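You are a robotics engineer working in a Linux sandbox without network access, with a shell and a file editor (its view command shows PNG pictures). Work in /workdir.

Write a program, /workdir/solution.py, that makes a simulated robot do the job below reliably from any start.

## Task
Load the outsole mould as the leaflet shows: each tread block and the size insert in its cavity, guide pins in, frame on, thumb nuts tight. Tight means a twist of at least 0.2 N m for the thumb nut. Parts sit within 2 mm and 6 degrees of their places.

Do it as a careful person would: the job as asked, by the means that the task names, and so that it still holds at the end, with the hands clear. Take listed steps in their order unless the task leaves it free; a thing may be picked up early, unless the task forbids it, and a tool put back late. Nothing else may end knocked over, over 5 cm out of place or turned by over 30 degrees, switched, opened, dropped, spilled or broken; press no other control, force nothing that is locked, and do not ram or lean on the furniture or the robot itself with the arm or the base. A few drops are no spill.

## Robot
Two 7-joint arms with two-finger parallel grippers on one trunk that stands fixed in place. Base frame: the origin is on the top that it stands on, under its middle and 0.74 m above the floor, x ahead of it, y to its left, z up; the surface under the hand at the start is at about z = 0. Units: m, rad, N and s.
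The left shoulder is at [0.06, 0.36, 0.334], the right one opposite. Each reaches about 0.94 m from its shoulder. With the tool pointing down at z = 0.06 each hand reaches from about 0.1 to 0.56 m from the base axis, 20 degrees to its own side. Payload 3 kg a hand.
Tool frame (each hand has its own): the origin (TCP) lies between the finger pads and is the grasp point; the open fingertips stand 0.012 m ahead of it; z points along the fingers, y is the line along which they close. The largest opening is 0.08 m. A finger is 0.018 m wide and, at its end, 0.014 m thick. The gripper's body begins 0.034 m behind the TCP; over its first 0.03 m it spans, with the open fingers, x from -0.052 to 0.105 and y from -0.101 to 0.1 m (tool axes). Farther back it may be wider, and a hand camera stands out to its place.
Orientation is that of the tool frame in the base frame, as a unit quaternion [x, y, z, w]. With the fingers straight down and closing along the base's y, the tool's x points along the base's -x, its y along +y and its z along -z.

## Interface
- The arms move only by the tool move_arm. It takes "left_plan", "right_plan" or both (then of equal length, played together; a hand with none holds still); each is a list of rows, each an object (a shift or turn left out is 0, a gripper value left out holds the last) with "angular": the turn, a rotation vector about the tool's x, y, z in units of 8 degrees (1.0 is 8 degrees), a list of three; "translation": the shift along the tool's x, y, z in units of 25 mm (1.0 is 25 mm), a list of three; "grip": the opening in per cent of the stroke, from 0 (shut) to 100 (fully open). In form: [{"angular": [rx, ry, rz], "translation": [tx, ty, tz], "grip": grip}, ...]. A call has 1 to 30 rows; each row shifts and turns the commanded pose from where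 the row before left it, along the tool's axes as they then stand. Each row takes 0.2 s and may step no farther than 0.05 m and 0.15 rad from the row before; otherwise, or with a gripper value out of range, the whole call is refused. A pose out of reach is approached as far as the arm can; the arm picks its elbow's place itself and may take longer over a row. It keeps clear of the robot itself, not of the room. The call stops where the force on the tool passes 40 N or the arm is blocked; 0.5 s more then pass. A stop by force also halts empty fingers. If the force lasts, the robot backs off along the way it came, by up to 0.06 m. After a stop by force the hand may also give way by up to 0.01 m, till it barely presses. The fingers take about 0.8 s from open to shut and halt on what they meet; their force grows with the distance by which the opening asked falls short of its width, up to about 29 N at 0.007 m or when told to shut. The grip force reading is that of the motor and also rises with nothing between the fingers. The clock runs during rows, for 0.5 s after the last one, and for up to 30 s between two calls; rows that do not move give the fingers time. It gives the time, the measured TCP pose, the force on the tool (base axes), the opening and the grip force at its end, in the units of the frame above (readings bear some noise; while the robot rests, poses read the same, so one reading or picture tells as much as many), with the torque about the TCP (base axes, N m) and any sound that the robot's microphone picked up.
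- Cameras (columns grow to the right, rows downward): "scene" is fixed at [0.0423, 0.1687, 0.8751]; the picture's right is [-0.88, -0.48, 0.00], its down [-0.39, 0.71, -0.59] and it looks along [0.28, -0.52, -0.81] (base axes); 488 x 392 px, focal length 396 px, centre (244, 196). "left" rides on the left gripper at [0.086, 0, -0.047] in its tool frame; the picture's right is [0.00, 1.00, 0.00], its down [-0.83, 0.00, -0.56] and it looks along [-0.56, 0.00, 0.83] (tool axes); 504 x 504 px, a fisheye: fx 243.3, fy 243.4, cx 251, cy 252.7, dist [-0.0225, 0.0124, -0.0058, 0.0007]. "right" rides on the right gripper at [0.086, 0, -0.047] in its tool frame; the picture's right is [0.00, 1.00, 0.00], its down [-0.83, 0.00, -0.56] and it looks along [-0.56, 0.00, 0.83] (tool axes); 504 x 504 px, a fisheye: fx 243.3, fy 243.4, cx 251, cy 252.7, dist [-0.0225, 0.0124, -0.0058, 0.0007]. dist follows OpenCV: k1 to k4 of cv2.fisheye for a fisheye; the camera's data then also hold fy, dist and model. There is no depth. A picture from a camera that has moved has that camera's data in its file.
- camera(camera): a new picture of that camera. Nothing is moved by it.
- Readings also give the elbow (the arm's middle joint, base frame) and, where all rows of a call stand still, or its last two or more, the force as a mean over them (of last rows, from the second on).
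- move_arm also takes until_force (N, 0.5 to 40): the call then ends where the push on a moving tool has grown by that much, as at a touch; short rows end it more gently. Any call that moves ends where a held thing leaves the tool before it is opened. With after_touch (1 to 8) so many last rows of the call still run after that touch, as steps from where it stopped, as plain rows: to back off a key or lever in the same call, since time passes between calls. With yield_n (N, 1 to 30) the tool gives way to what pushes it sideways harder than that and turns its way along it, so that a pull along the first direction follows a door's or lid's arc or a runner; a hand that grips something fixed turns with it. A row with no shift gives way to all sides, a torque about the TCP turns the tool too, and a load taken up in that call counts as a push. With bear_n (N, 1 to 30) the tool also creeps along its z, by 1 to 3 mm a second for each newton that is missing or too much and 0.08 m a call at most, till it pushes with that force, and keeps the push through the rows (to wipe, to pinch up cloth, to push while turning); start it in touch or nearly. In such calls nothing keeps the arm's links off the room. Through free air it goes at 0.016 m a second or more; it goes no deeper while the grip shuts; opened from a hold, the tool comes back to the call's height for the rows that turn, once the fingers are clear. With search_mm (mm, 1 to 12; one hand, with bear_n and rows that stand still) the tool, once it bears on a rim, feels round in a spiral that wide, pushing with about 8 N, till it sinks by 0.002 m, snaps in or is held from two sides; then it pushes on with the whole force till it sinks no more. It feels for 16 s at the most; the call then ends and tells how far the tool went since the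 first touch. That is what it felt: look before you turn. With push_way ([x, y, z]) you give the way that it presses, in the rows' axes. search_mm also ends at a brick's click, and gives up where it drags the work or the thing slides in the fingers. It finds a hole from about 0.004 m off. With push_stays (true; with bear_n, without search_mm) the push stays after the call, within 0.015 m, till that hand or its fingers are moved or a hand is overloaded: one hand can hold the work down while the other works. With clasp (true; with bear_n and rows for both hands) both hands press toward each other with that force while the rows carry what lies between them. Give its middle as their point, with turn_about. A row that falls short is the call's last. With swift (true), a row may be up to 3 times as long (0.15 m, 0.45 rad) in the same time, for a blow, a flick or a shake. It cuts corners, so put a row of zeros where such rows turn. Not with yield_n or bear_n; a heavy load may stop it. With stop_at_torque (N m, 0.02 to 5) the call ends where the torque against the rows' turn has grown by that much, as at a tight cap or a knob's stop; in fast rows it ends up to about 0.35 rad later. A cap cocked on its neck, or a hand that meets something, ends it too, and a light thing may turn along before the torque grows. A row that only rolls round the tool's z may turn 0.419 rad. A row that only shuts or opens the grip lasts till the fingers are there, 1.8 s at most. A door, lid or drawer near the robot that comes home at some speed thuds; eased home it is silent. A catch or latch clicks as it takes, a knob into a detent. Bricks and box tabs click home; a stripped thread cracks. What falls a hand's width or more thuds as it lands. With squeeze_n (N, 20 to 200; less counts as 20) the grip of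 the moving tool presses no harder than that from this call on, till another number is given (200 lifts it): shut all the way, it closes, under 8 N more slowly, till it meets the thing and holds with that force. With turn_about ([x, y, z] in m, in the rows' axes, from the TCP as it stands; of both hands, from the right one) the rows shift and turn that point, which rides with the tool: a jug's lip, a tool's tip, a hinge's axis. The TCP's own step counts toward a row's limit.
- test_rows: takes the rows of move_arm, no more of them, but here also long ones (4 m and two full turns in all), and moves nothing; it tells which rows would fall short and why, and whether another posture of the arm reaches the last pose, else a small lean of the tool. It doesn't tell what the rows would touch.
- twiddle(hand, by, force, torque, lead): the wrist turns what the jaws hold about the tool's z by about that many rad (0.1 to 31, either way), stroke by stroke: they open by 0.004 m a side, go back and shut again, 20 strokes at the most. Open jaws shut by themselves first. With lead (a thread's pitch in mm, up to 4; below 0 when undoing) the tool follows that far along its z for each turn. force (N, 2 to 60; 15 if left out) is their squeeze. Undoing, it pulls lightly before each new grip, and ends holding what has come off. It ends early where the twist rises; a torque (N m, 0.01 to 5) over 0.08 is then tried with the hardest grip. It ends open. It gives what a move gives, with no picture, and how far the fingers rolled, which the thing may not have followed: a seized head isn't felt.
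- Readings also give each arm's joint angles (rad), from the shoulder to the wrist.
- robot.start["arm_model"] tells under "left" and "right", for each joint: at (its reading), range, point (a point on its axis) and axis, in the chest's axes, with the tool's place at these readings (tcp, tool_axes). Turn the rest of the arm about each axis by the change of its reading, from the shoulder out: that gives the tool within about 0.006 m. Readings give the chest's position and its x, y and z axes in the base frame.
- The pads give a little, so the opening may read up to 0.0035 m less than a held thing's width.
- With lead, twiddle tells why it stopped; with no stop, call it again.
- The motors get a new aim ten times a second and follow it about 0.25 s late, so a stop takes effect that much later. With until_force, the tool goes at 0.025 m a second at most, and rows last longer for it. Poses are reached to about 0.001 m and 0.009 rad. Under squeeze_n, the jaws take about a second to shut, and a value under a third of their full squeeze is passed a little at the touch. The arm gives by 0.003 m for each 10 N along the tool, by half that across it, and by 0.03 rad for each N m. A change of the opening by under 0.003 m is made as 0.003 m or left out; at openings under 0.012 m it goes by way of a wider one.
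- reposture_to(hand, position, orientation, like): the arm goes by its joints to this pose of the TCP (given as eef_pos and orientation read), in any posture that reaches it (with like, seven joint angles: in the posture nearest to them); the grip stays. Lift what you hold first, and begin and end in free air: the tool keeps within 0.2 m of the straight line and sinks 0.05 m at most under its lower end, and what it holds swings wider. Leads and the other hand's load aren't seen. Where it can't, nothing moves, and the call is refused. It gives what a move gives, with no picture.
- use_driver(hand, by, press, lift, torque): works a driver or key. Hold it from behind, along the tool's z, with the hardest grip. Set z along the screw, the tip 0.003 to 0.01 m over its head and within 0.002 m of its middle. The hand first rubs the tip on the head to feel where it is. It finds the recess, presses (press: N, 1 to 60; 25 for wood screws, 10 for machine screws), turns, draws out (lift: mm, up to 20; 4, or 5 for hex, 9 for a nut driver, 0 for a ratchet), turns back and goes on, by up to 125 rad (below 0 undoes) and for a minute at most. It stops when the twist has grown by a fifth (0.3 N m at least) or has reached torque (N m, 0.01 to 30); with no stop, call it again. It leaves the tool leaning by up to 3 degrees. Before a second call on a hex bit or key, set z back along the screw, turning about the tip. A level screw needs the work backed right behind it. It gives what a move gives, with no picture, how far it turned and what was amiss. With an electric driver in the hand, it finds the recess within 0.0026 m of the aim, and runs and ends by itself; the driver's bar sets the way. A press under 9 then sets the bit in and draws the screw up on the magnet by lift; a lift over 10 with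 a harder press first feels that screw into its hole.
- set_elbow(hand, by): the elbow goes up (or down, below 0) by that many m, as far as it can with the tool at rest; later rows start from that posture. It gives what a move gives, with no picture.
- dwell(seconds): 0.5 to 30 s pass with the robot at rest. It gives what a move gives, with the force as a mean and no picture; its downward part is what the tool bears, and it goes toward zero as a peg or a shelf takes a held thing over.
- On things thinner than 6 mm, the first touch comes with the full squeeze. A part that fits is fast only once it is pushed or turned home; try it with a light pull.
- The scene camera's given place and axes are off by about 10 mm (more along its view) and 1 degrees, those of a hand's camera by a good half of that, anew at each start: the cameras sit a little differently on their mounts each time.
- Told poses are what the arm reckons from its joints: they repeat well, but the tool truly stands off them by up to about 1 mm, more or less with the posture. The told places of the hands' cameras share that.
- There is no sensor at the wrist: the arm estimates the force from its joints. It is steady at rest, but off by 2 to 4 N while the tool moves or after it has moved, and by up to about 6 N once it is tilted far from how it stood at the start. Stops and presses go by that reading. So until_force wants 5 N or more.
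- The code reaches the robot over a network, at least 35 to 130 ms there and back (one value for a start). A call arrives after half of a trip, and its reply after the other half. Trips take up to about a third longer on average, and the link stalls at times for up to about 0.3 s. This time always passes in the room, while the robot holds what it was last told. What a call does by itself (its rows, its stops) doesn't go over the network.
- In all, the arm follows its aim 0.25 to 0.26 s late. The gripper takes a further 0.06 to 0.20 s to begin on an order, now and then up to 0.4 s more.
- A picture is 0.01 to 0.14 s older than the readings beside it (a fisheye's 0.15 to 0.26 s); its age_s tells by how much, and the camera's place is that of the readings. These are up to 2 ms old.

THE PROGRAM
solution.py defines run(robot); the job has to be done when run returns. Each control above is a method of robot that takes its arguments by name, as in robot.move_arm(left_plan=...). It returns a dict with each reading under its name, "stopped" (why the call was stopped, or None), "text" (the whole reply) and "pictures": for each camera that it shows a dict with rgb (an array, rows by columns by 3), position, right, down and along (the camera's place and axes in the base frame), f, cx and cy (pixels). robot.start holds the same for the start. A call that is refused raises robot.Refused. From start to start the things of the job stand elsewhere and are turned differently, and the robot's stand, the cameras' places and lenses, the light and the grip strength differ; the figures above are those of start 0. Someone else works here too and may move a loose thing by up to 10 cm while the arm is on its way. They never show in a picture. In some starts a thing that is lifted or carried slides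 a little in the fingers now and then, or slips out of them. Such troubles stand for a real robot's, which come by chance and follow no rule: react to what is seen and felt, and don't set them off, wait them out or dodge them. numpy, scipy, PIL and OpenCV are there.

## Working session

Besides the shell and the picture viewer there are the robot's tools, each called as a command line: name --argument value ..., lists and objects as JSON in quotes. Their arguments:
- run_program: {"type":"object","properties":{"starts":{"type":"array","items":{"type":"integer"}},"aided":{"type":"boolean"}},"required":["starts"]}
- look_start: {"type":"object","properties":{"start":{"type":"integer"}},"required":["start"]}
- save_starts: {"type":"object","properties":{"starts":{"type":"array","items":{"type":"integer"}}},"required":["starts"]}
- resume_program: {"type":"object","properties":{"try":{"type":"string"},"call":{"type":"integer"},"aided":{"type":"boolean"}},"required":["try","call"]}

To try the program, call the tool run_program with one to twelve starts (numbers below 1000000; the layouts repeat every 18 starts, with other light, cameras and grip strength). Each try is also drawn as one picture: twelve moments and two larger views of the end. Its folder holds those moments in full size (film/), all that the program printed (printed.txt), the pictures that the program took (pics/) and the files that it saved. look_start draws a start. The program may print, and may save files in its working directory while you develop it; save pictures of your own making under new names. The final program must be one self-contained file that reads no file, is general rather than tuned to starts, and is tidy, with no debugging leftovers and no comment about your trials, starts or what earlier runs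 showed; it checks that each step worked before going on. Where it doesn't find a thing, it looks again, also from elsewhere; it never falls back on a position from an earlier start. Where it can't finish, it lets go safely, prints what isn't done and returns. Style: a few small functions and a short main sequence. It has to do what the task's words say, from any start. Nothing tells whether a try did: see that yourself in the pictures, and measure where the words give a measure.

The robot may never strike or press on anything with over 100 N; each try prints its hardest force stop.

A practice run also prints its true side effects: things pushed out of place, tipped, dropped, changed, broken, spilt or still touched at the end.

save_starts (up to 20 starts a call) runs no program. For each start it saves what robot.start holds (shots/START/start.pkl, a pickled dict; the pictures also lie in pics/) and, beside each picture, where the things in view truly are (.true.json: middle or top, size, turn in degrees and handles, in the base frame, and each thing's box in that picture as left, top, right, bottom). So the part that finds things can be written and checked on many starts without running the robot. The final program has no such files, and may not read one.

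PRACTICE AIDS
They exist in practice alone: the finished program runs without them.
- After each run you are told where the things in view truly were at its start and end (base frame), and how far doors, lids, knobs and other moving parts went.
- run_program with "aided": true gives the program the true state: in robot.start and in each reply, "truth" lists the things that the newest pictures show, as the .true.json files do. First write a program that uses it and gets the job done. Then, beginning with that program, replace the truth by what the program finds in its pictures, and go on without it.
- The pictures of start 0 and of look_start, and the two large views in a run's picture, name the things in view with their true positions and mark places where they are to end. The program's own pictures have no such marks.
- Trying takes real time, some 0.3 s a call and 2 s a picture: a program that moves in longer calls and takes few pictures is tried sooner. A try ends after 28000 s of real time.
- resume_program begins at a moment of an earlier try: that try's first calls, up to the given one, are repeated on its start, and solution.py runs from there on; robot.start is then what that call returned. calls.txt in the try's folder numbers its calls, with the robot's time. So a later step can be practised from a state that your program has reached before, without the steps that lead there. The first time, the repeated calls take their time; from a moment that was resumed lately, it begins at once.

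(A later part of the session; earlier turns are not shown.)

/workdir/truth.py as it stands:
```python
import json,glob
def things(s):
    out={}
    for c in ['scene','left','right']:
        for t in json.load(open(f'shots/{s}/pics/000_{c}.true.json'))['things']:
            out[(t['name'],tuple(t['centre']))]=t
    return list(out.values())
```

```bash
cd /workdir; python3 -c "
from truth import *
import pickle,collections
C=collections.Counter()
for s in range(18):
    T=things(s)
    d=pickle.load(open(f'shots/{s}/start.pkl','rb'))
    pin=[t['centre'][1] for t in T if t['name']=='guide pin']
    y0=sum(pin)/2
    print(s,round(y0,3),d['left_eef_pos'],d['right_eef_pos'],d['chest position'],d['pictures']['scene']['position'], d['pictures']['left']['f'],d['pictures']['left']['rgb'].shape, d['arm_model']['left']['point'][0],d['arm_model']['right']['point'][0])
    print('     ',' '.join('%s(%.2f,%.2f%s)'%(t['name'][0],t['centre'][0],t['centre'][1]-y0,'' if not t['tilt'] else ' T%d'%t['tilt']) for t in T if 'tread' in t['name'] or 'nut' in t['name'] or 'ins' in t['name']))
    for t in T: C[(t['name'],tuple(t['size']))]+=1
for k in sorted(C): print(k,C[k])
"
```

```text
0 -0.35 [0.5912, -0.0956, 0.2808] [0.4607, -0.4884, 0.3069] [-0.0001, -0.0001, 0.334] [0.0423 0.1687 0.8751] 243.3 (504, 504, 3) [0.06, 0.36, 0.0] [0.06, -0.36, 0.0]
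      o(0.38,-0.22) g(0.20,-0.31) g(0.34,-0.34) b(0.24,0.23) b(0.14,0.28) o(0.53,0.33) b(0.12,0.20) b(0.37,0.24) o(0.57,-0.29) b(0.31,0.26) t(0.18,0.20) t(0.29,-0.33 T90)
1 -0.35 [0.5748, -0.0034, 0.3303] [0.4267, -0.5192, 0.3361] [-0.0001, -0.0001, 0.334] [-0.0186 -0.8686  0.9237] 243.3 (504, 504, 3) [0.06, 0.36, 0.0] [0.06, -0.36, 0.0]
      o(0.13,-0.29) b(0.54,-0.30) g(0.34,-0.26) g(0.26,-0.22) b(0.29,0.24) o(0.38,0.31) g(0.41,-0.30) b(0.18,0.30) b(0.38,0.21) o(0.12,-0.21) b(0.43,0.19) t(0.56,0.32) t(0.41,-0.11 T90)
2 -0.35 [0.5537, -0.056, 0.2893] [0.4451, -0.5037, 0.3251] [-0.0002, 0.0001, 0.3341] [-0.072  -0.9926  0.8003] 243.3 (504, 504, 3) [0.06, 0.36, 0.0] [0.06, -0.36, 0.0]
      o(0.39,-0.21) b(0.41,-0.34) g(0.08,-0.32) g(0.06,-0.24) b(0.22,0.25) o(0.32,0.34) g(0.24,-0.26) b(0.13,0.21) b(0.40,0.21) o(0.13,-0.23) b(0.13,0.12) t(0.42,0.11 T90) t(0.35,-0.35)
3 -0.05 [0.6454, 0.2272, 0.3436] [0.5202, -0.2928, 0.3264] [-0.0, -0.0, 0.3339] [0.0174 0.0606 1.0683] 243.3 (504, 504, 3) [0.06, 0.36, 0.0] [0.06, -0.36, 0.0]
      o(0.22,-0.29) b(0.38,-0.33) g(0.04,-0.08) g(0.58,-0.34) b(0.13,-0.08) b(0.38,0.24) o(0.53,0.34) g(0.13,-0.19) b(0.12,0.11) b(0.29,0.21) o(0.62,-0.26) b(0.21,0.23) t(0.16,0.26)
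4 -0.15 [0.5258, 0.0161, 0.2597] [0.3602, -0.4036, 0.2784] [-0.0, -0.0, 0.334] [0.0044 0.0489 1.012 ] 243.3 (504, 504, 3) [0.06, 0.36, 0.0] [0.06, -0.36, 0.0]
      o(0.54,-0.30) b(0.18,-0.27) g(0.37,-0.29) g(0.29,-0.26) b(0.10,0.08) b(0.12,0.18) o(0.31,0.29) g(0.09,-0.05) b(0.22,0.23) b(0.41,0.25) o(0.15,-0.34) b(0.52,0.32) t(0.42,0.06 T90)
5 -0.05 [0.5263, 0.2101, 0.2785] [0.516, -0.2633, 0.2837] [0.0, 0.0, 0.3339] [-0.1034  0.0744  1.0557] 243.3 (504, 504, 3) [0.06, 0.36, 0.0] [0.06, -0.36, 0.0]
      o(0.39,-0.36) b(0.27,-0.20) g(0.09,0.03) g(0.08,-0.04) b(0.04,0.23) b(0.31,0.23) o(0.19,0.24) g(0.36,-0.26) b(0.16,0.32) b(0.39,0.22) o(0.16,-0.21) b(0.33,0.32) t(0.28,0.23 T66)
6 -0.05 [0.5861, 0.2208, 0.2589] [0.4898, -0.2714, 0.2666] [-0.0, -0.0, 0.334] [ 0.0159 -0.1377  1.0594] 243.3 (504, 504, 3) [0.06, 0.36, 0.0] [0.06, -0.36, 0.0]
      o(0.14,-0.10) b(0.30,-0.22) g(0.38,-0.31) g(0.13,-0.20) b(0.21,0.25) b(0.33,0.24) o(0.09,0.04) g(0.20,-0.22) b(0.20,0.33) b(0.62,0.26) o(0.03,-0.19) b(0.13,0.11) t(0.24,0.24)
7 -0.05 [0.6179, 0.3123, 0.3545] [0.4881, -0.181, 0.3431] [0.0001, -0.0001, 0.3338] [-0.0231  0.1002  1.1533] 243.3 (504, 504, 3) [0.06, 0.36, 0.0] [0.06, -0.36, 0.0]
      o(0.52,-0.33) b(0.36,-0.30) g(0.23,-0.28) g(0.05,-0.08) b(0.30,0.29) b(0.23,0.22) o(0.13,0.28) g(0.29,-0.32) b(0.09,0.10) b(0.39,0.32) o(0.29,-0.22) b(0.10,0.01) t(0.39,0.20)
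8 -0.05 [0.5195, 0.208, 0.2518] [0.4512, -0.1777, 0.2575] [0.0, -0.0, 0.3342] [-0.076   0.0772  1.1282] 243.3 (504, 504, 3) [0.06, 0.36, 0.0] [0.06, -0.36, 0.0]
      o(0.11,0.01) b(0.59,-0.33) g(0.11,-0.11) g(0.35,-0.34) b(0.28,0.30) b(0.20,0.21) o(0.57,0.30) g(0.45,-0.38) b(0.10,0.09) b(0.02,0.21) o(0.33,-0.21) b(0.36,0.33) t(0.21,0.18 T9)
9 -0.05 [0.4627, 0.2871, 0.3555] [0.5866, -0.2482, 0.2821] [-0.0, -0.0001, 0.3341] [ 0.0656 -0.9705  0.418 ] 243.3 (504, 504, 3) [0.06, 0.36, 0.0] [0.06, -0.36, 0.0]
      o(0.59,-0.27) b(0.35,-0.21) b(0.28,0.22) b(0.56,0.31) o(0.47,0.34) g(0.14,-0.19) b(0.39,0.33) o(0.33,-0.28) b(0.20,0.28) t(0.18,0.22) t(0.46,-0.33)
10 -0.25 [0.5547, -0.0734, 0.2756] [0.3519, -0.4344, 0.3535] [0.0001, -0.0, 0.3341] [ 0.1064 -1.0254  0.6426] 243.3 (504, 504, 3) [0.06, 0.36, 0.0] [0.06, -0.36, 0.0]
      o(0.36,-0.24) b(0.39,-0.36) g(0.30,-0.21) g(0.59,-0.27) b(0.08,0.36) b(0.26,0.22) o(0.18,0.28) g(0.02,-0.27) b(0.08,0.07) b(0.33,0.32) o(0.12,-0.23) b(0.10,0.16) t(0.40,0.28)
11 -0.35 [0.5149, -0.0939, 0.3278] [0.3384, -0.5101, 0.3051] [-0.0002, -0.0001, 0.334] [-0.0457 -1.0792  0.6564] 243.3 (504, 504, 3) [0.06, 0.36, 0.0] [0.06, -0.36, 0.0]
      o(0.40,-0.22) b(0.39,-0.33) g(0.03,-0.23) g(0.17,-0.21) b(0.21,0.29) b(0.21,0.21) o(0.09,0.12) g(0.22,-0.30) b(0.29,0.31) o(0.29,-0.24) b(0.56,0.29) t(0.23,0.11 T89) t(0.19,-0.18 T180)
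12 -0.3 [0.5493, -0.1094, 0.2774] [0.0692, -0.7797, 0.3376] [-0.0, -0.0001, 0.3339] [-0.0158  0.3717  0.7661] 243.3 (504, 504, 3) [0.06, 0.36, 0.0] [0.06, -0.36, 0.0]
      o(0.63,-0.32) b(0.33,-0.31) g(0.09,-0.21) g(0.10,-0.29) b(0.30,0.19) b(0.40,0.24) o(0.27,0.31) g(0.26,-0.30) b(0.10,0.34) b(0.53,0.26) o(0.18,-0.25) b(0.06,0.14) t(0.42,0.06)
13 -0.05 [0.5772, 0.2042, 0.2779] [0.5184, -0.3429, 0.3183] [-0.0001, 0.0, 0.334] [ 0.0177 -0.8097  0.6889] 243.3 (504, 504, 3) [0.06, 0.36, 0.0] [0.06, -0.36, 0.0]
      o(0.37,-0.19) b(0.34,-0.27) g(0.40,-0.29) g(0.22,-0.25) b(0.22,0.29) g(0.57,-0.33) b(0.41,0.22) b(0.29,0.21) b(0.24,0.23) t(0.32,0.22) t(0.55,-0.26)
14 -0.35 [0.5832, -0.0579, 0.3286] [0.3954, -0.4536, 0.3063] [0.0001, -0.0, 0.334] [-0.0304 -1.0811  0.7064] 243.3 (504, 504, 3) [0.06, 0.36, 0.0] [0.06, -0.36, 0.0]
      o(0.59,-0.35) b(0.14,-0.16) g(0.35,-0.30) g(0.36,-0.23) b(0.26,0.29) o(0.18,0.27) g(0.54,-0.26) b(0.29,0.22) b(0.36,0.23) o(0.11,-0.31) b(0.13,0.21) t(0.39,0.19 T180) t(0.20,-0.20)
15 -0.2 [0.5506, -0.103, 0.2756] [0.3995, -0.5573, 0.3358] [-0.0002, 0.0, 0.334] [-0.1941  0.25    0.8096] 243.3 (504, 504, 3) [0.06, 0.36, 0.0] [0.06, -0.36, 0.0]
      o(0.48,-0.36) b(0.13,-0.33) g(0.13,-0.26) g(0.29,-0.27) b(0.15,-0.03) b(0.30,0.23) o(0.06,0.33) g(0.39,-0.34) b(0.18,0.29) b(0.40,0.20) o(0.34,-0.21) b(0.06,0.06) t(0.28,0.30)
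16 -0.05 [0.585, 0.2768, 0.2635] [0.6116, -0.2343, 0.3138] [-0.0, 0.0001, 0.3339] [0.0717 0.6962 0.7052] 243.3 (504, 504, 3) [0.06, 0.36, 0.0] [0.06, -0.36, 0.0]
      b(0.31,-0.36) g(0.29,-0.29) b(0.21,0.23) b(0.37,0.22) o(0.30,0.26) g(0.36,-0.21) b(0.43,0.35) b(0.53,0.35) t(0.34,-0.03 T90) t(0.43,-0.02) l(0.42,0.42)
17 -0.35 [0.5806, -0.1046, 0.2924] [0.3478, -0.3984, 0.2974] [0.0002, -0.0001, 0.3339] [-0.1122  0.1146  0.9744] 243.3 (504, 504, 3) [0.06, 0.36, 0.0] [0.06, -0.36, 0.0]
      o(0.07,-0.25) b(0.25,-0.22) g(0.37,-0.24) g(0.30,-0.35) b(0.10,0.25) b(0.30,0.21) o(0.22,0.30) g(0.07,-0.17) b(0.55,0.27) b(0.62,0.33) o(0.36,-0.31) b(0.32,0.29) t(0.39,0.19)
('black tread block', (0.037, 0.042, 0.02)) 17
('black tread block', (0.041, 0.031, 0.02)) 18
('black tread block', (0.041, 0.034, 0.02)) 15
('black tread block', (0.041, 0.047, 0.02)) 16
('black tread block', (0.043, 0.048, 0.02)) 16
('blue mould frame', (0.31, 0.14, 0.008)) 18
('brass size insert', (0.022, 0.034, 0.016)) 18
('card tube', (0.048, 0.046, 0.16)) 1
('grey tread block', (0.034, 0.047, 0.02)) 16
('grey tread block', (0.037, 0.05, 0.02)) 17
('grey tread block', (0.039, 0.035, 0.02)) 17
('guide pin', (0.01, 0.01, 0.045)) 36
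('leaflet', (0.42, 0.193, 0.265)) 4
('left instep block', (0.082, 0.068, 0.048)) 1
('orange tread block', (0.028, 0.064, 0.02)) 17
('orange tread block', (0.039, 0.035, 0.02)) 16
('orange tread block', (0.041, 0.042, 0.02)) 17
('thumb nut', (0.027, 0.027, 0.018)) 26
('thumb screw', (0.022, 0.022, 0.065)) 2
```

View /workdir/runs/002_start3/pics/000_scene.png

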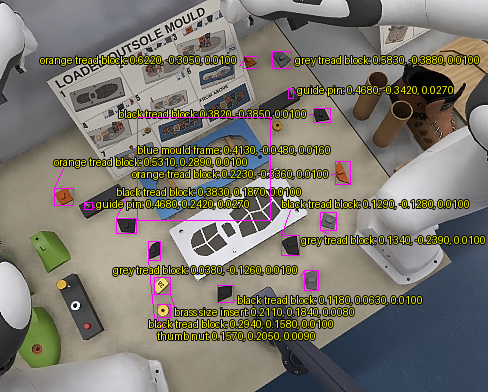

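```bash
cd /workdir; mkdir -p dev; cat > dev/basic.py <<'E'
import numpy as np, pickle, time
from scipy.spatial.transform import Rotation as Rot
DOWN=np.diag([-1.,1,-1])
def rz(a): return Rot.from_rotvec([0,0,a]).as_matrix()
def ry(a): return Rot.from_rotvec([0,a,0]).as_matrix()
def rx(a): return Rot.from_rotvec([a,0,0]).as_matrix()
def rows(p,R,p1,R1,step=0.045,turn=0.14,grip=None):
    w=Rot.from_matrix(R.T@R1).as_rotvec(); d=np.asarray(p1)-p
    n=max(1,int(np.ceil(max(np.linalg.norm(d)/step,np.linalg.norm(w)/turn))))
    out=[]
    for i in range(n):
        Ri=R@Rot.from_rotvec(w*i/n).as_matrix()
        r={'angular':(w/n/np.radians(8)).tolist(),'translation':(Ri.T@d/n/0.025).tolist()}
        if grip is not None: r['grip']=grip
        out.append(r)
    return out
class B:
    def __init__(s,robot):
        s.r=robot; s.last=dict(robot.start); s.log=[]
    def upd(s,o):
        s.last.update({k:v for k,v in o.items()}); return o
    def pose(s,h): return np.array(s.last[h+'_eef_pos']),Rot.from_quat(s.last[h+'_orientation']).as_matrix()
    def go(s,h,p1,R1=None,step=0.045,grip=None,**kw):
        p,R=s.pose(h)
        if R1 is None: R1=R
        rr=rows(p,R,p1,R1,step=step,grip=grip); t=time.time()
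        for i in range(0,len(rr),30):
            o=s.upd(s.r.move_arm(**{h+'_plan':rr[i:i+30]},**kw))
            if o['stopped']: break
        p,R=s.pose(h)
        print(h,'go',np.round(p1,4),'err',np.round((p-p1)*1000,1),np.round(Rot.from_matrix(R@R1.T).as_rotvec()*1000,1),'F',s.last[h+'_force'],o['stopped'],'t',o['clock'],'real %.1f'%(time.time()-t),list(o.get('pictures',{}) or []))
        return o
    def grip(s,h,g,**kw):
        o=s.upd(s.r.move_arm(**{h+'_plan':[{'grip':g}]},**kw)); print(h,'grip',g,s.last[h+'_finger_gap'],s.last[h+'_grasp_force'],o['stopped']); return o
    def pic(s,c,tag=''):
        t=time.time()
        o=s.upd(s.r.camera(camera=c)); P=o['pictures'][c]
        s.log.append(dict(tag=tag,cam=c,pic=P,read={k:v for k,v in s.last.items() if k!='pictures'}))
        print('pic',len(s.log)-1,tag,'real %.1f'%(time.time()-t))
        return P
    def save(s): pickle.dump(s.log,open('log.pkl','wb'))
CAM=np.array([0.086,0,-0.047])
E
cat > solution.py <<'E'
import sys,os
sys.path.insert(0,'/workdir/dev')
from basic import *
def run(robot):
    print(os.getcwd(), [a for a in dir(robot) if not a.startswith('_')])
    b=B(robot); h='right'; y0=-0.05
    o=b.go('left',[0.45,0.36,0.36],DOWN)
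    print(o['text'])
    b.go(h,[0.40,-0.25,0.33],DOWN)
    R=ry(-0.45)@DOWN
    for z,x in ((0.27,0.47),(0.17,0.41)):
      for dy in (-0.13,0,0.13):
        b.go(h,np.array([x,y0+dy,z+0.03])+R@(-CAM),R) if False else b.go(h,np.array([x+0.03,y0+dy,z]),R)
        b.pic(h,'leaf')
    o=b.r.camera(camera=h); print(o['text'],o.keys())
    b.go(h,[0.38,y0,0.2],DOWN)
    R=ry(0.596)@DOWN
    for x,dy,z in ((0.42,0,0.28),(0.26,0,0.28),(0.26,0.08,0.17),(0.26,0,0.17),(0.26,-0.08,0.17)):
        b.go(h,np.array([x,y0+dy,z])-R@CAM,R); b.pic(h,'top')
    for x,dy,z in ((0.27,0.08,0.07),(0.27,0,0.07),(0.27,-0.08,0.07)):
        b.go(h,np.array([x,y0+dy,z]),DOWN); b.pic(h,'down')
    b.go(h,[0.3,-0.2,0.25],DOWN)
    b.save()
E
```

```text
(no output)
```

run_program --starts '[3]' --aided true

```text
start 3: the program ran to its end; ended at 32 s after 33 calls; force stops 0; side effects: none; picture: runs/003_start3/film.png
truly, at the start (base frame, m): orange tread block middle [0.223, -0.336, 0.01], turned 74.0 degrees; black tread block middle [0.382, -0.385, 0.01], turned -30.0 degrees; grey tread block middle [0.038, -0.126, 0.01], turned 64.0 degrees; grey tread block middle [0.583, -0.388, 0.01], turned -84.0 degrees; black tread block middle [0.129, -0.128, 0.01], turned -106.0 degrees; black tread block middle [0.383, 0.187, 0.01], turned -22.0 degrees; orange tread block middle [0.531, 0.289, 0.01], turned -13.0 degrees; grey tread block middle [0.134, -0.239, 0.01], turned 31.0 degrees; black tread block middle [0.118, 0.063, 0.01], turned -108.0 degrees; black tread block middle [0.294, 0.158, 0.01], turned 159.0 degrees; orange tread block middle [0.622, -0.305, 0.01], turned -176.0 degrees; brass size insert middle [0.211, 0.184, 0.008], turned 13.0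 degrees; blue mould frame middle [0.413, -0.048, 0.016], turned -91.0 degrees; guide pin middle [0.468, 0.242, 0.027], turned 90.0 degrees; guide pin middle [0.468, -0.342, 0.027], turned 90.0 degrees; thumb nut middle [0.157, 0.205, 0.009], turned 169.0 degrees
truly, at the end (base frame, m): orange tread block middle [0.223, -0.336, 0.01], turned 74.0 degrees; black tread block middle [0.382, -0.385, 0.01], turned -30.0 degrees; grey tread block middle [0.038, -0.126, 0.01], turned 64.0 degrees; grey tread block middle [0.583, -0.388, 0.01], turned -84.0 degrees; black tread block middle [0.129, -0.128, 0.01], turned -106.0 degrees; black tread block middle [0.383, 0.187, 0.01], turned -22.0 degrees; orange tread block middle [0.531, 0.289, 0.01], turned -13.0 degrees; grey tread block middle [0.134, -0.239, 0.01], turned 31.0 degrees; black tread block middle [0.118, 0.063, 0.01], turned -108.0 degrees; black tread block middle [0.294, 0.158, 0.01], turned 159.0 degrees; orange tread block middle [0.622, -0.305, 0.01], turned -176.0 degrees; brass size insert middle [0.211, 0.184, 0.008], turned 13.0 degrees; blue mould frame middle [0.413, -0.048, 0.016], turned -91.0 degrees; guide pin middle [0.468, 0.242, 0.027], turned 90.0 degrees; guide pin middle [0.468, -0.342, 0.027], turned 90.0 degrees; thumb nut middle [0.157, 0.205, 0.009], turned 169.0 degrees
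r_gap: 0.08
right_grasp_force: 0.1
right_joint angles: [0.072, -0.239, 0.07, 2.351, 0.019, 1.03, 0.131]
right_elbow: [0.0649, -0.3539, 0.661]
left joints allow a turn about the tool's z of: [4.538, -2.967]
chest position: [-0.0, -0.0, 0.3339]
chest axes: [[1.0, 0.0, 0.0], [0.0, 1.0, 0.0], [0.0, 0.0, 1.0]]
right go [ 0.4  -0.25  0.33] err [0.  0.4 0.5] [-2. -6.  0.] F [0.2, -0.1, -0.3] None t 3.7 real 0.7 []
right go [ 0.5  -0.18  0.27] err [-0.7 -0.6 -0.2] [-2.4 12.4  1.5] F [-1.1, 2.2, 0.0] None t 5.1 real 0.7 []
pic 0 leaf real 1.5
right go [ 0.5  -0.05  0.27] err [0.  0.7 0.5] [ 0.4 -4.  -2. ] F [-0.7, 1.0, -1.5] None t 6.4 real 0.7 []
pic 1 leaf real 0.9
right go [0.5  0.08 0.27] err [-0.2 -0.1  0.3] [ 0.4 -4.  -2. ] F [-0.8, 0.1, -1.0] None t 7.7 real 0.6 []
pic 2 leaf real 0.9
right go [ 0.44 -0.18  0.17] err [ 1.4  1.1 -1.1] [5.4 2.2 3.3] F [0.8, 1.3, -1.1] None t 10.6 real 1.4 []
pic 3 leaf real 1.4
right go [ 0.44 -0.05  0.17] err [ 0.  -1.8  0. ] [-3.5  0.3 -2.8] F [-0.9, 2.1, -0.9] None t 12.6 real 0.9 []
pic 4 leaf real 0.9
right go [0.44 0.08 0.17] err [-0.4  0.7  0.4] [1.5 0.3 2.4] F [-0.1, 0.9, -1.1] None t 14.7 real 1.0 []
pic 5 leaf real 1.0
taken dict_keys(['stopped', 'text', 'taken', 'truth', 'pictures'])
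right go [ 0.38 -0.05  0.2 ] err [0.2 0.5 0.4] [ 0. -4. -2.] F [0.3, 1.6, -0.2] None t 16.6 real 0.9 []
right go [ 0.4648 -0.05    0.1928] err [-0.4 -0.4  0.3] [-0.2  7.   6.3] F [-0.5, 0.5, 1.3] None t 18.2 real 1.0 []
pic 6 top real 1.1
right go [ 0.3048 -0.05    0.1928] err [-0.4  0.6 -1.6] [-1.9 -3.7  0.6] F [-0.3, 0.6, 0.7] None t 19.7 real 0.8 []
pic 7 top real 1.2
right go [0.3048 0.03   0.0828] err [0.6 0.3 0.8] [ 2.1  2.6 -6.9] F [0.0, 1.0, 1.1] None t 21.0 real 0.7 []
pic 8 top real 0.9
right go [ 0.3048 -0.05    0.0828] err [ 0.4 -0.2 -0. ] [ 1.9 -3.7 -0.6] F [0.4, 1.3, 0.3] None t 22.1 real 0.6 []
pic 9 top real 1.0
right go [ 0.3048 -0.13    0.0828] err [ 0.5  1.1 -0.9] [ 0.  -1.2  0. ] F [-0.1, 2.2, 0.9] None t 24.0 real 0.9 []
pic 10 top real 1.0
right go [0.27 0.03 0.07] err [-0.4 -1.4 -0.4] [0. 4. 2.] F [-0.1, 1.3, -1.1] None t 26.4 real 1.2 []
pic 11 down real 1.0
right go [ 0.27 -0.05  0.07] err [-0.3  0.   0.7] [-4. -2. -6.] F [0.7, 0.9, 0.4] None t 27.6 real 0.6 []
pic 12 down real 1.0
right go [ 0.27 -0.13  0.07] err [ 1.1 -0.2 -0.4] [ 2. -2.  8.] F [0.7, 1.1, 0.7] None t 28.8 real 0.6 []
pic 13 down real 0.8
right go [ 0.3  -0.2   0.25] err [-0.9  0.9  0. ] [ 2. -2.  2.] F [0.1, 0.8, -1.4] None t 31.6 real 1.3 []
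```

```bash
cd /workdir; ls runs/003_start3 runs/003_start3/pics | head -60; head -30 runs/003_start3/printed.txt; cat > dev/cam.py <<'E'
import numpy as np, cv2
def cam_R(P): 
    M=np.column_stack([P['right'],P['down'],P['along']]); u,_,vt=np.linalg.svd(M); return u@vt
def project(P,X):
    c=(np.asarray(X)-P['position'])@cam_R(P)
    if 'dist' not in P:
        return np.stack([P['cx']+P['f']*c[...,0]/c[...,2],P['cy']+P['f']*c[...,1]/c[...,2]],-1)
    r=np.hypot(c[...,0],c[...,1])+1e-12; th=np.arctan2(r,c[...,2]); k=P['dist']; t2=th*th
    d=th*(1+t2*(k[0]+t2*(k[1]+t2*(k[2]+t2*k[3]))))/r
    return np.stack([P['cx']+P['f']*d*c[...,0],P['cy']+P['fy']*d*c[...,1]],-1)
def warp(P,o,u,v,w,h,res):
    j,i=np.meshgrid(np.arange(w),np.arange(h))
    X=np.asarray(o)+j[...,None]*res*np.asarray(u)+i[...,None]*res*np.asarray(v)
    m=project(P,X).astype(np.float32)
    return cv2.remap(P['rgb'],m[...,0],m[...,1],cv2.INTER_CUBIC)
def save(n,im): cv2.imwrite('/workdir/v/'+n+'.png',np.ascontiguousarray(im[...,::-1]) if im.ndim==3 else im)
E
python3 -c "
import sys; sys.path.insert(0,'dev')
from cam import *; import pickle
L=pickle.load(open('runs/003_start3/log.pkl','rb'))
save('a',np.vstack([np.hstack([L[i]['pic']['rgb'][::-1,::-1] for i in r]) for r in ((2,1,0),(5,4,3),(6,7,9))]))
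"
```

```text
runs/003_start3:
calls.txt
film
film.png
log.pkl
pics
printed.txt
solution.py

runs/003_start3/pics:
000_left.json
000_left.png
000_right.json
000_right.png
000_scene.json
000_scene.png
005_right.json
005_right.png
007_right.json
007_right.png
009_right.json
009_right.png
012_right.json
012_right.png
014_right.json
014_right.png
016_right.json
016_right.png
017_right.json
017_right.png
021_right.json
021_right.png
023_right.json
023_right.png
025_right.json
025_right.png
028_right.json
028_right.png
030_right.json
030_right.png
032_right.json
032_right.png
035_right.json
035_right.png
037_right.json
037_right.png
/workdir/runs/003_start3 ['Refused', 'start']
left go [0.45 0.36 0.36] err [1.  0.  0.5] [0. 2. 2.] F [-0.1, 0.3, 1.8] None t 2.5 real 1.2 []
clock: 2.5
left_eef_pos: [0.451, 0.36, 0.3605]
left_orientation: [-0.001, 1.0, 0.0, -0.001]
left_force: [-0.1, 0.3, 1.8]
left_ft_torque: [-0.31, -0.05, -0.02]
left_finger_gap: 0.08
left_grasp_force: 0.0
left_joint angles: [0.038, -0.506, -0.035, 2.499, -0.017, 1.148, 0.017]
left_elbow: [-0.0209, 0.366, 0.6502]
right_eef_pos: [0.5203, -0.2928, 0.3262]
right_orientation: [0.0, 1.0, 0.0, 0.0]
right_force: [-0.2, 1.0, -0.8]
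right_ft_torque: [-0.13, 0.03, 0.03]
right_finger_gap: 0.08
right_grasp_force: 0.1
right_joint angles: [0.072, -0.239, 0.07, 2.351, 0.019, 1.03, 0.131]
right_elbow: [0.0649, -0.3539, 0.661]
left joints allow a turn about the tool's z of: [4.538, -2.967]
chest position: [-0.0, -0.0, 0.3339]
chest axes: [[1.0, 0.0, 0.0], [0.0, 1.0, 0.0], [0.0, 0.0, 1.0]]
right go [ 0.4  -0.25  0.33] err [0.  0.4 0.5] [-2. -6.  0.] F [0.2, -0.1, -0.3] None t 3.7 real 0.7 []
right go [ 0.5  -0.18  0.27] err [-0.7 -0.6 -0.2] [-2.4 12.4  1.5] F [-1.1, 2.2, 0.0] None t 5.1 real 0.7 []
pic 0 leaf real 1.5
right go [ 0.5  -0.05  0.27] err [0.  0.7 0.5] [ 0.4 -4.  -2. ] F [-0.7, 1.0, -1.5] None t 6.4 real 0.7 []
pic 1 leaf real 0.9
right go [0.5  0.08 0.27] err [-0.2 -0.1  0.3] [ 0.4 -4.  -2. ] F [-0.8, 0.1, -1.0] None t 7.7 real 0.6 []
pic 2 leaf real 0.9
right go [ 0.44 -0.18  0.17] err [ 1.4  1.1 -1.1] [5.4 2.2 3.3] F [0.8, 1.3, -1.1] None t 10.6 real 1.4 []
```

View /workdir/v/a.png

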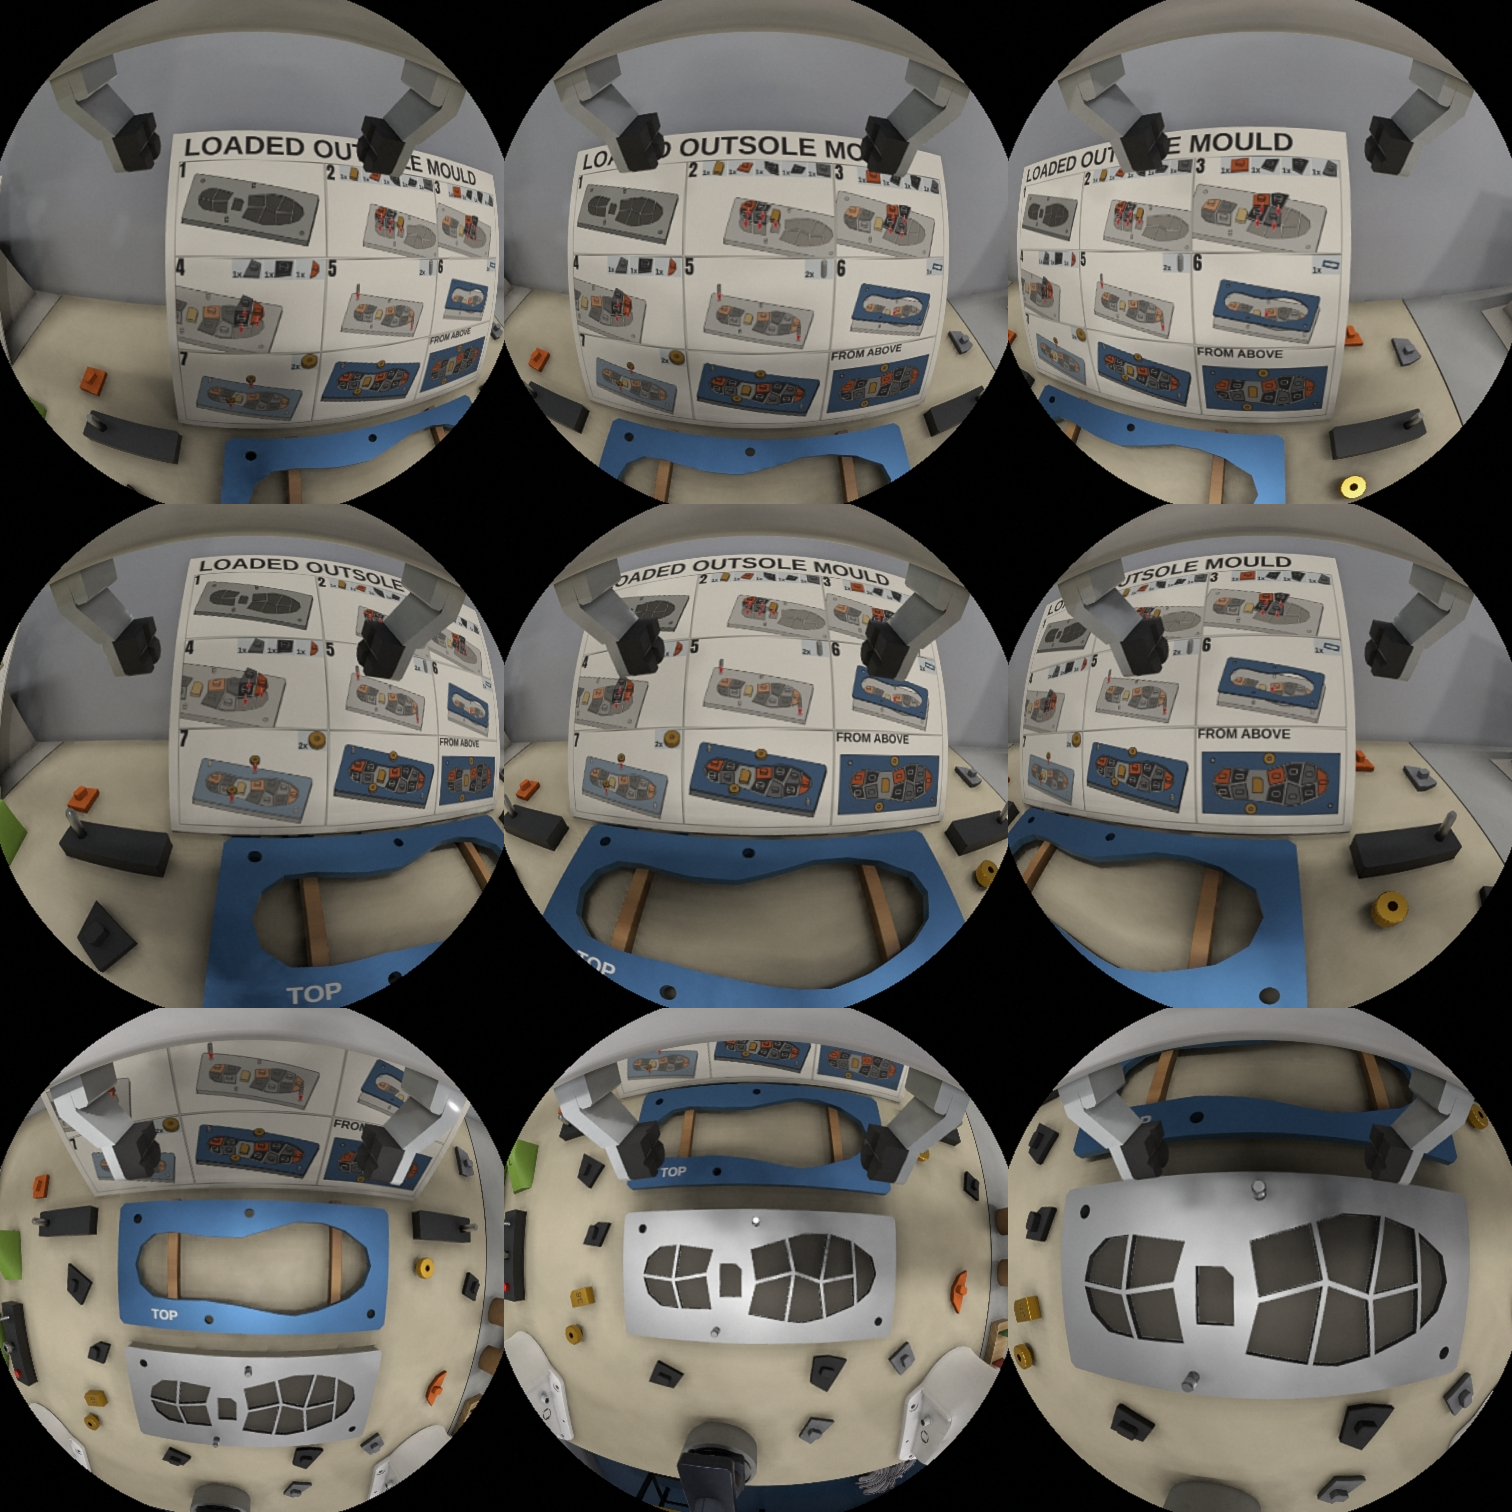

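```bash
cd /workdir; python3 -c "
import sys; sys.path.insert(0,'dev')
from cam import *; import pickle
L=pickle.load(open('runs/003_start3/log.pkl','rb'))
v=-np.array([0.134,0,0.265]); v/=np.linalg.norm(v)
o=np.array([0.503,-0.05+0.21,0])-v*0.30
res=0.00028
W=lambda i:warp(L[i]['pic'],o,[0,-1,0],v,1500,1080,res)
top=np.hstack([W(2)[:420,:500],W(1)[:420,500:1000],W(0)[:420,1000:]])
bot=np.hstack([W(5)[420:,:500],W(4)[420:,500:1000],W(3)[420:,1000:]])
save('a',np.vstack([top,bot]))
"
```

```text
(no output)
```

View /workdir/v/a.png

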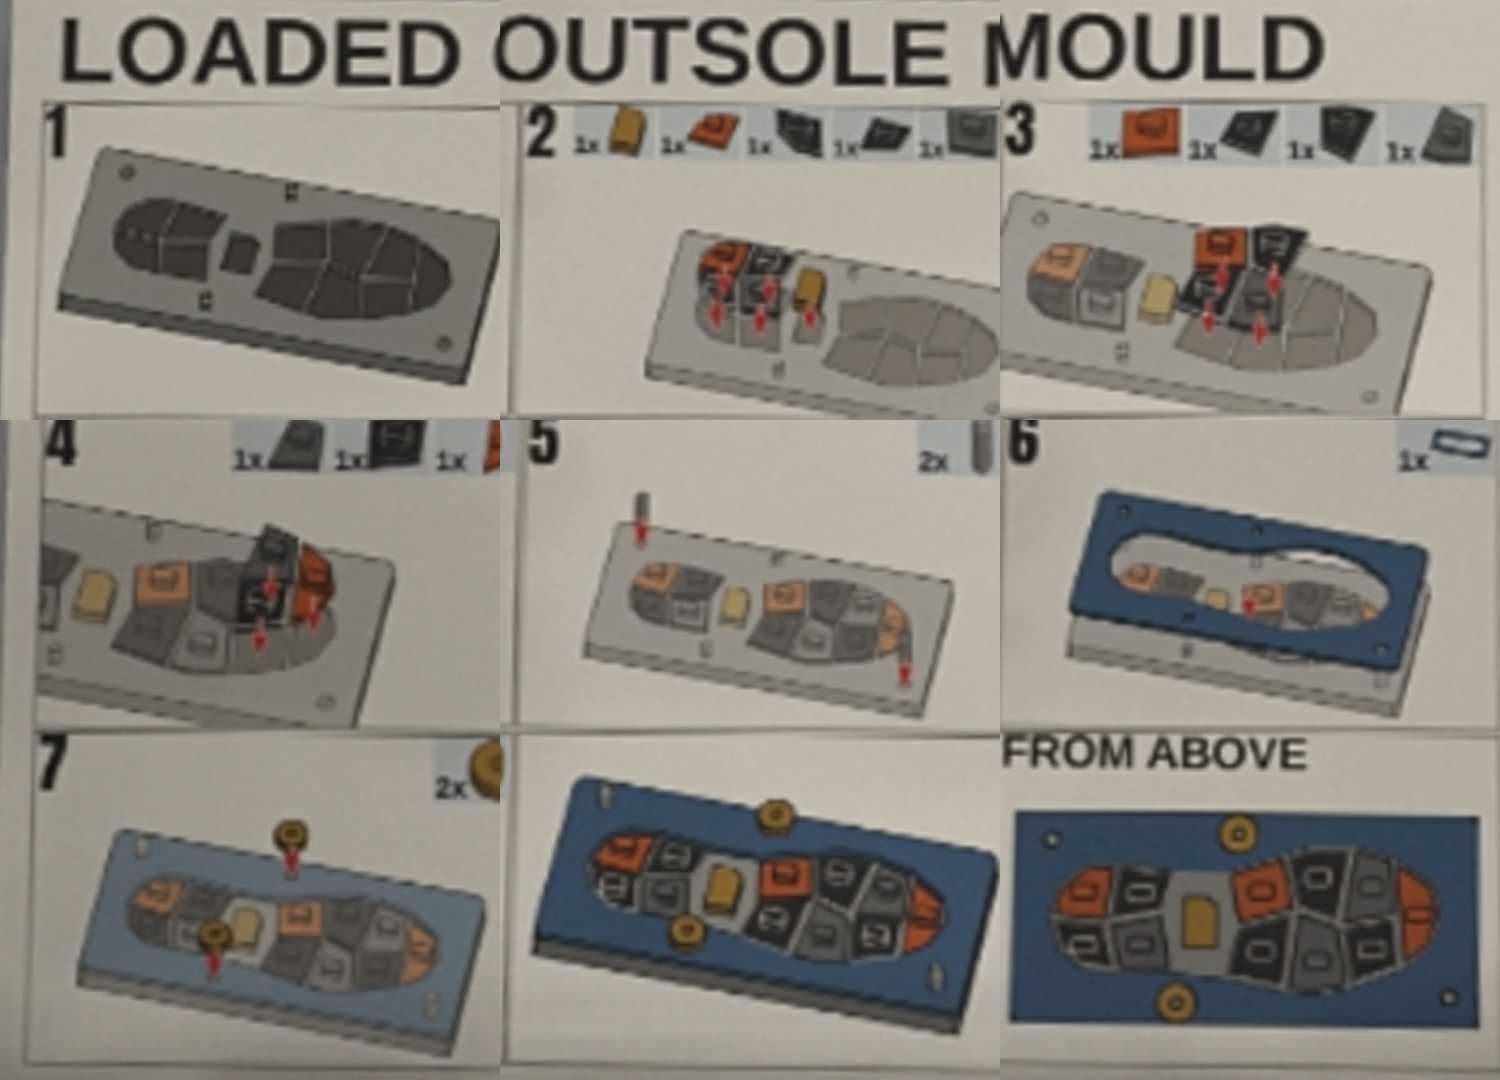

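```bash
cd /workdir; python3 -c "
import sys; sys.path.insert(0,'dev')
from cam import *; import pickle
L=pickle.load(open('runs/003_start3/log.pkl','rb'))
res=0.00025
a=warp(L[9]['pic'],[0.35,0.13,0.02],[0,-1,0],[-1,0,0],1440,700,res)
save('a',np.vstack([a,np.hstack([cv2.resize(L[i]['pic']['rgb'][::-1,::-1][100:420,72:432],None,fx=2,fy=2,interpolation=cv2.INTER_CUBIC) for i in (11,13)])]))
"
```

```text
(no output)
```

View /workdir/v/a.png

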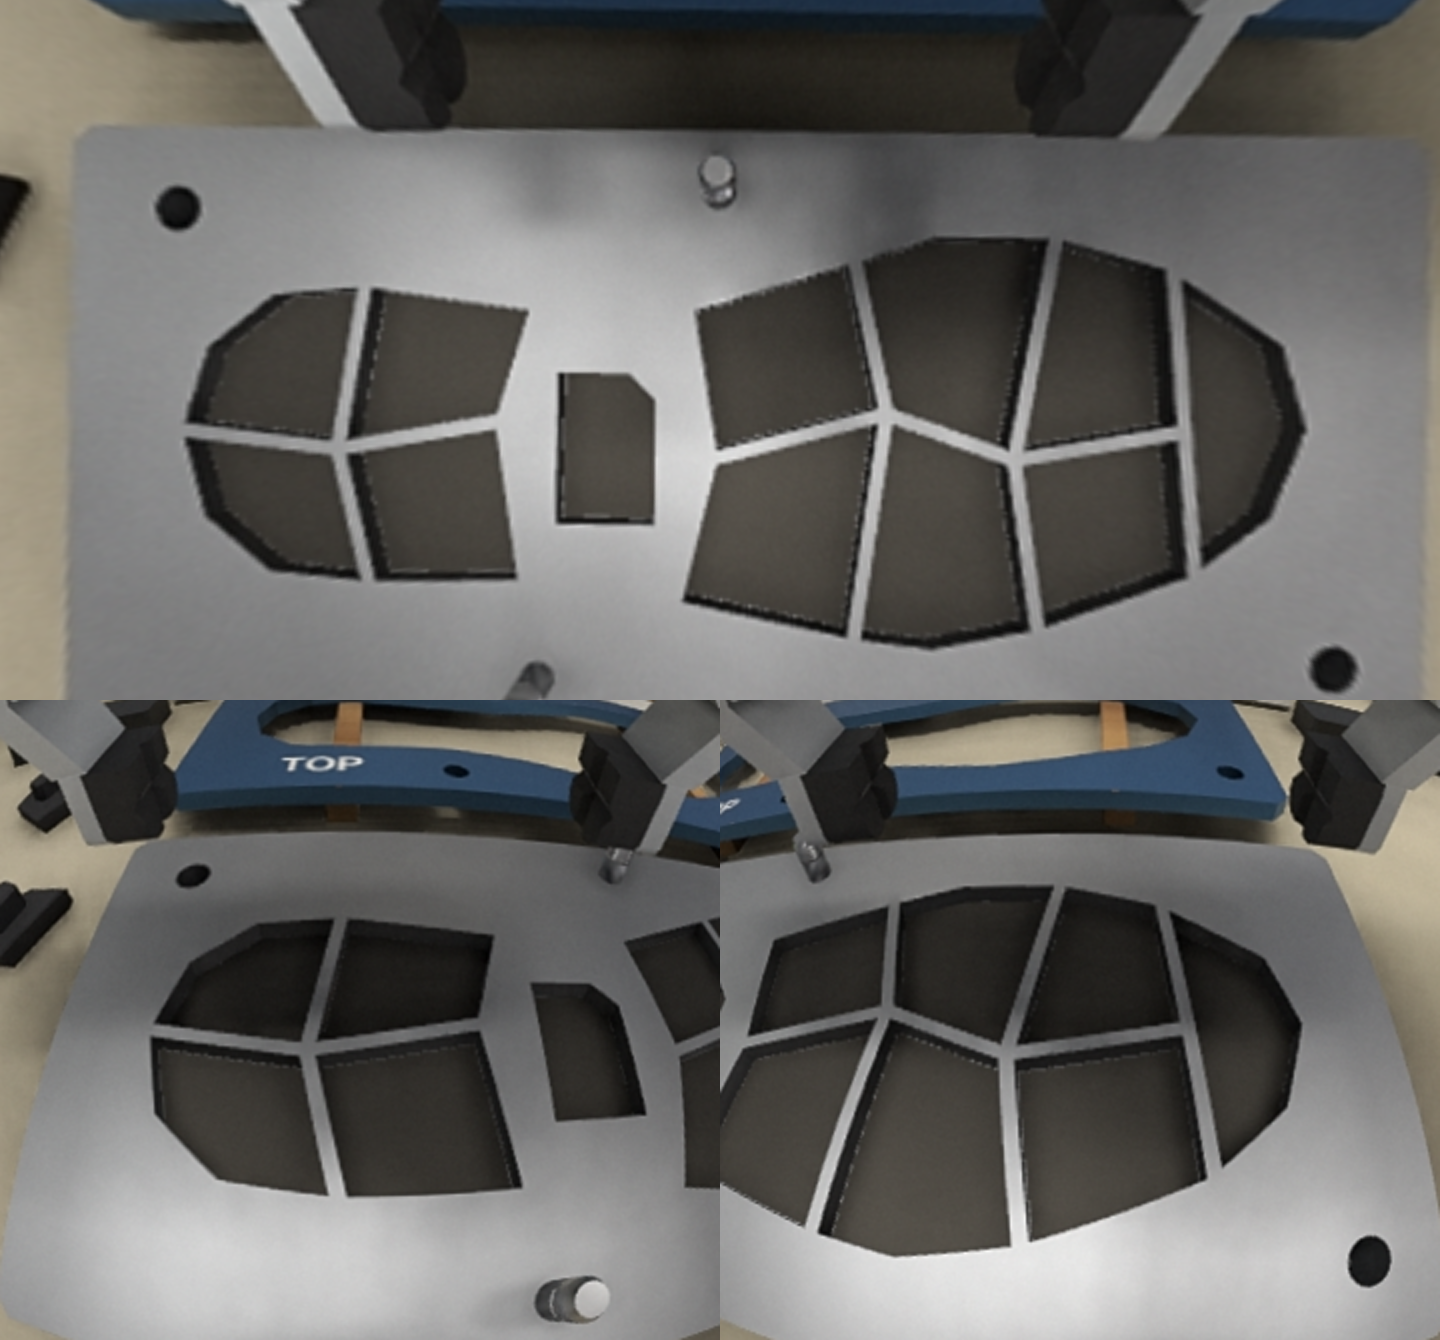

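```bash
cd /workdir; cat > solution.py <<'E'
import sys,os
sys.path.insert(0,'/workdir/dev')
from basic import *
def run(robot):
    b=B(robot); h='right'; y0=-0.05
    b.go('left',[0.35,0.40,0.30],DOWN)
    b.go(h,[0.33,-0.2,0.3],DOWN)
    M=np.array([0.255,y0,0.03])
    def look(h,X,yaw,tilt,dist,tag):
        R=rz(np.radians(yaw))@ry(np.radians(tilt))@DOWN
        c=np.array(X)-R@np.array([-0.56,0,0.83])*dist
        b.go(h,c-R@CAM,R); b.pic(h,tag)
    for yaw,tilt,d in ((-60,0,0.18),(0,20,0.18),(0,0,0.14),(45,30,0.16),(90,0,0.18),(135,20,0.18),(180,0,0.16),(180,30,0.22),(90,30,0.14)):
        look(h,M,yaw,tilt,d,'mould')
    for dy in (-0.07,0.07): look(h,M+[0,dy,0],90 if dy<0 else 0,30,0.125,'mould')
    b.go(h,[0.255,y0+0.14,0.08],DOWN); b.grip(h,0); b.pic(h,'shut')
    b.go(h,[0.255,y0+0.14,0.055],DOWN)
    b.go(h,[0.255,y0+0.14,0.03],DOWN,until_force=6); print(b.last['text'][:400])
    b.go(h,[0.255,y0+0.14,0.08],DOWN); b.grip(h,100)
    for X in ([0.294,0.158,0.01],[0.18,0.195,0.01]):
        for yaw in (0,70,140): look(h,X,yaw,10,0.14,'part')
    b.go(h,[0.33,0.1,0.15],DOWN)
    for yaw in (-40,0,40): look(h,[0.42,y0,0.02],yaw,10,0.2,'frame')
    b.go(h,[0.33,-0.1,0.18],DOWN)
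    for yaw in (-40,10): look(h,[0.468,-0.342,0.03],yaw,0,0.14,'pin')
    b.go(h,[0.33,-0.1,0.2],DOWN)
    for yaw in (120,170): look(h,[0.03,0,0.05],yaw,-10,0.28,'pole')
    b.go(h,[0.35,-0.1,0.2],DOWN)
    b.go('left',[0.35,0.2,0.2],DOWN)
    R=rz(np.pi/2)@ry(-0.7)@DOWN
    b.go(h,[0.35,-0.02,0.18],R); b.pic(h,'hand')
    b.go('left',[0.35,0.2,0.2],rz(-np.pi/2)@DOWN); b.pic(h,'hand')
    b.go(h,[0.35,-0.2,0.25],DOWN)
    b.save()
E
```

```text
(no output)
```

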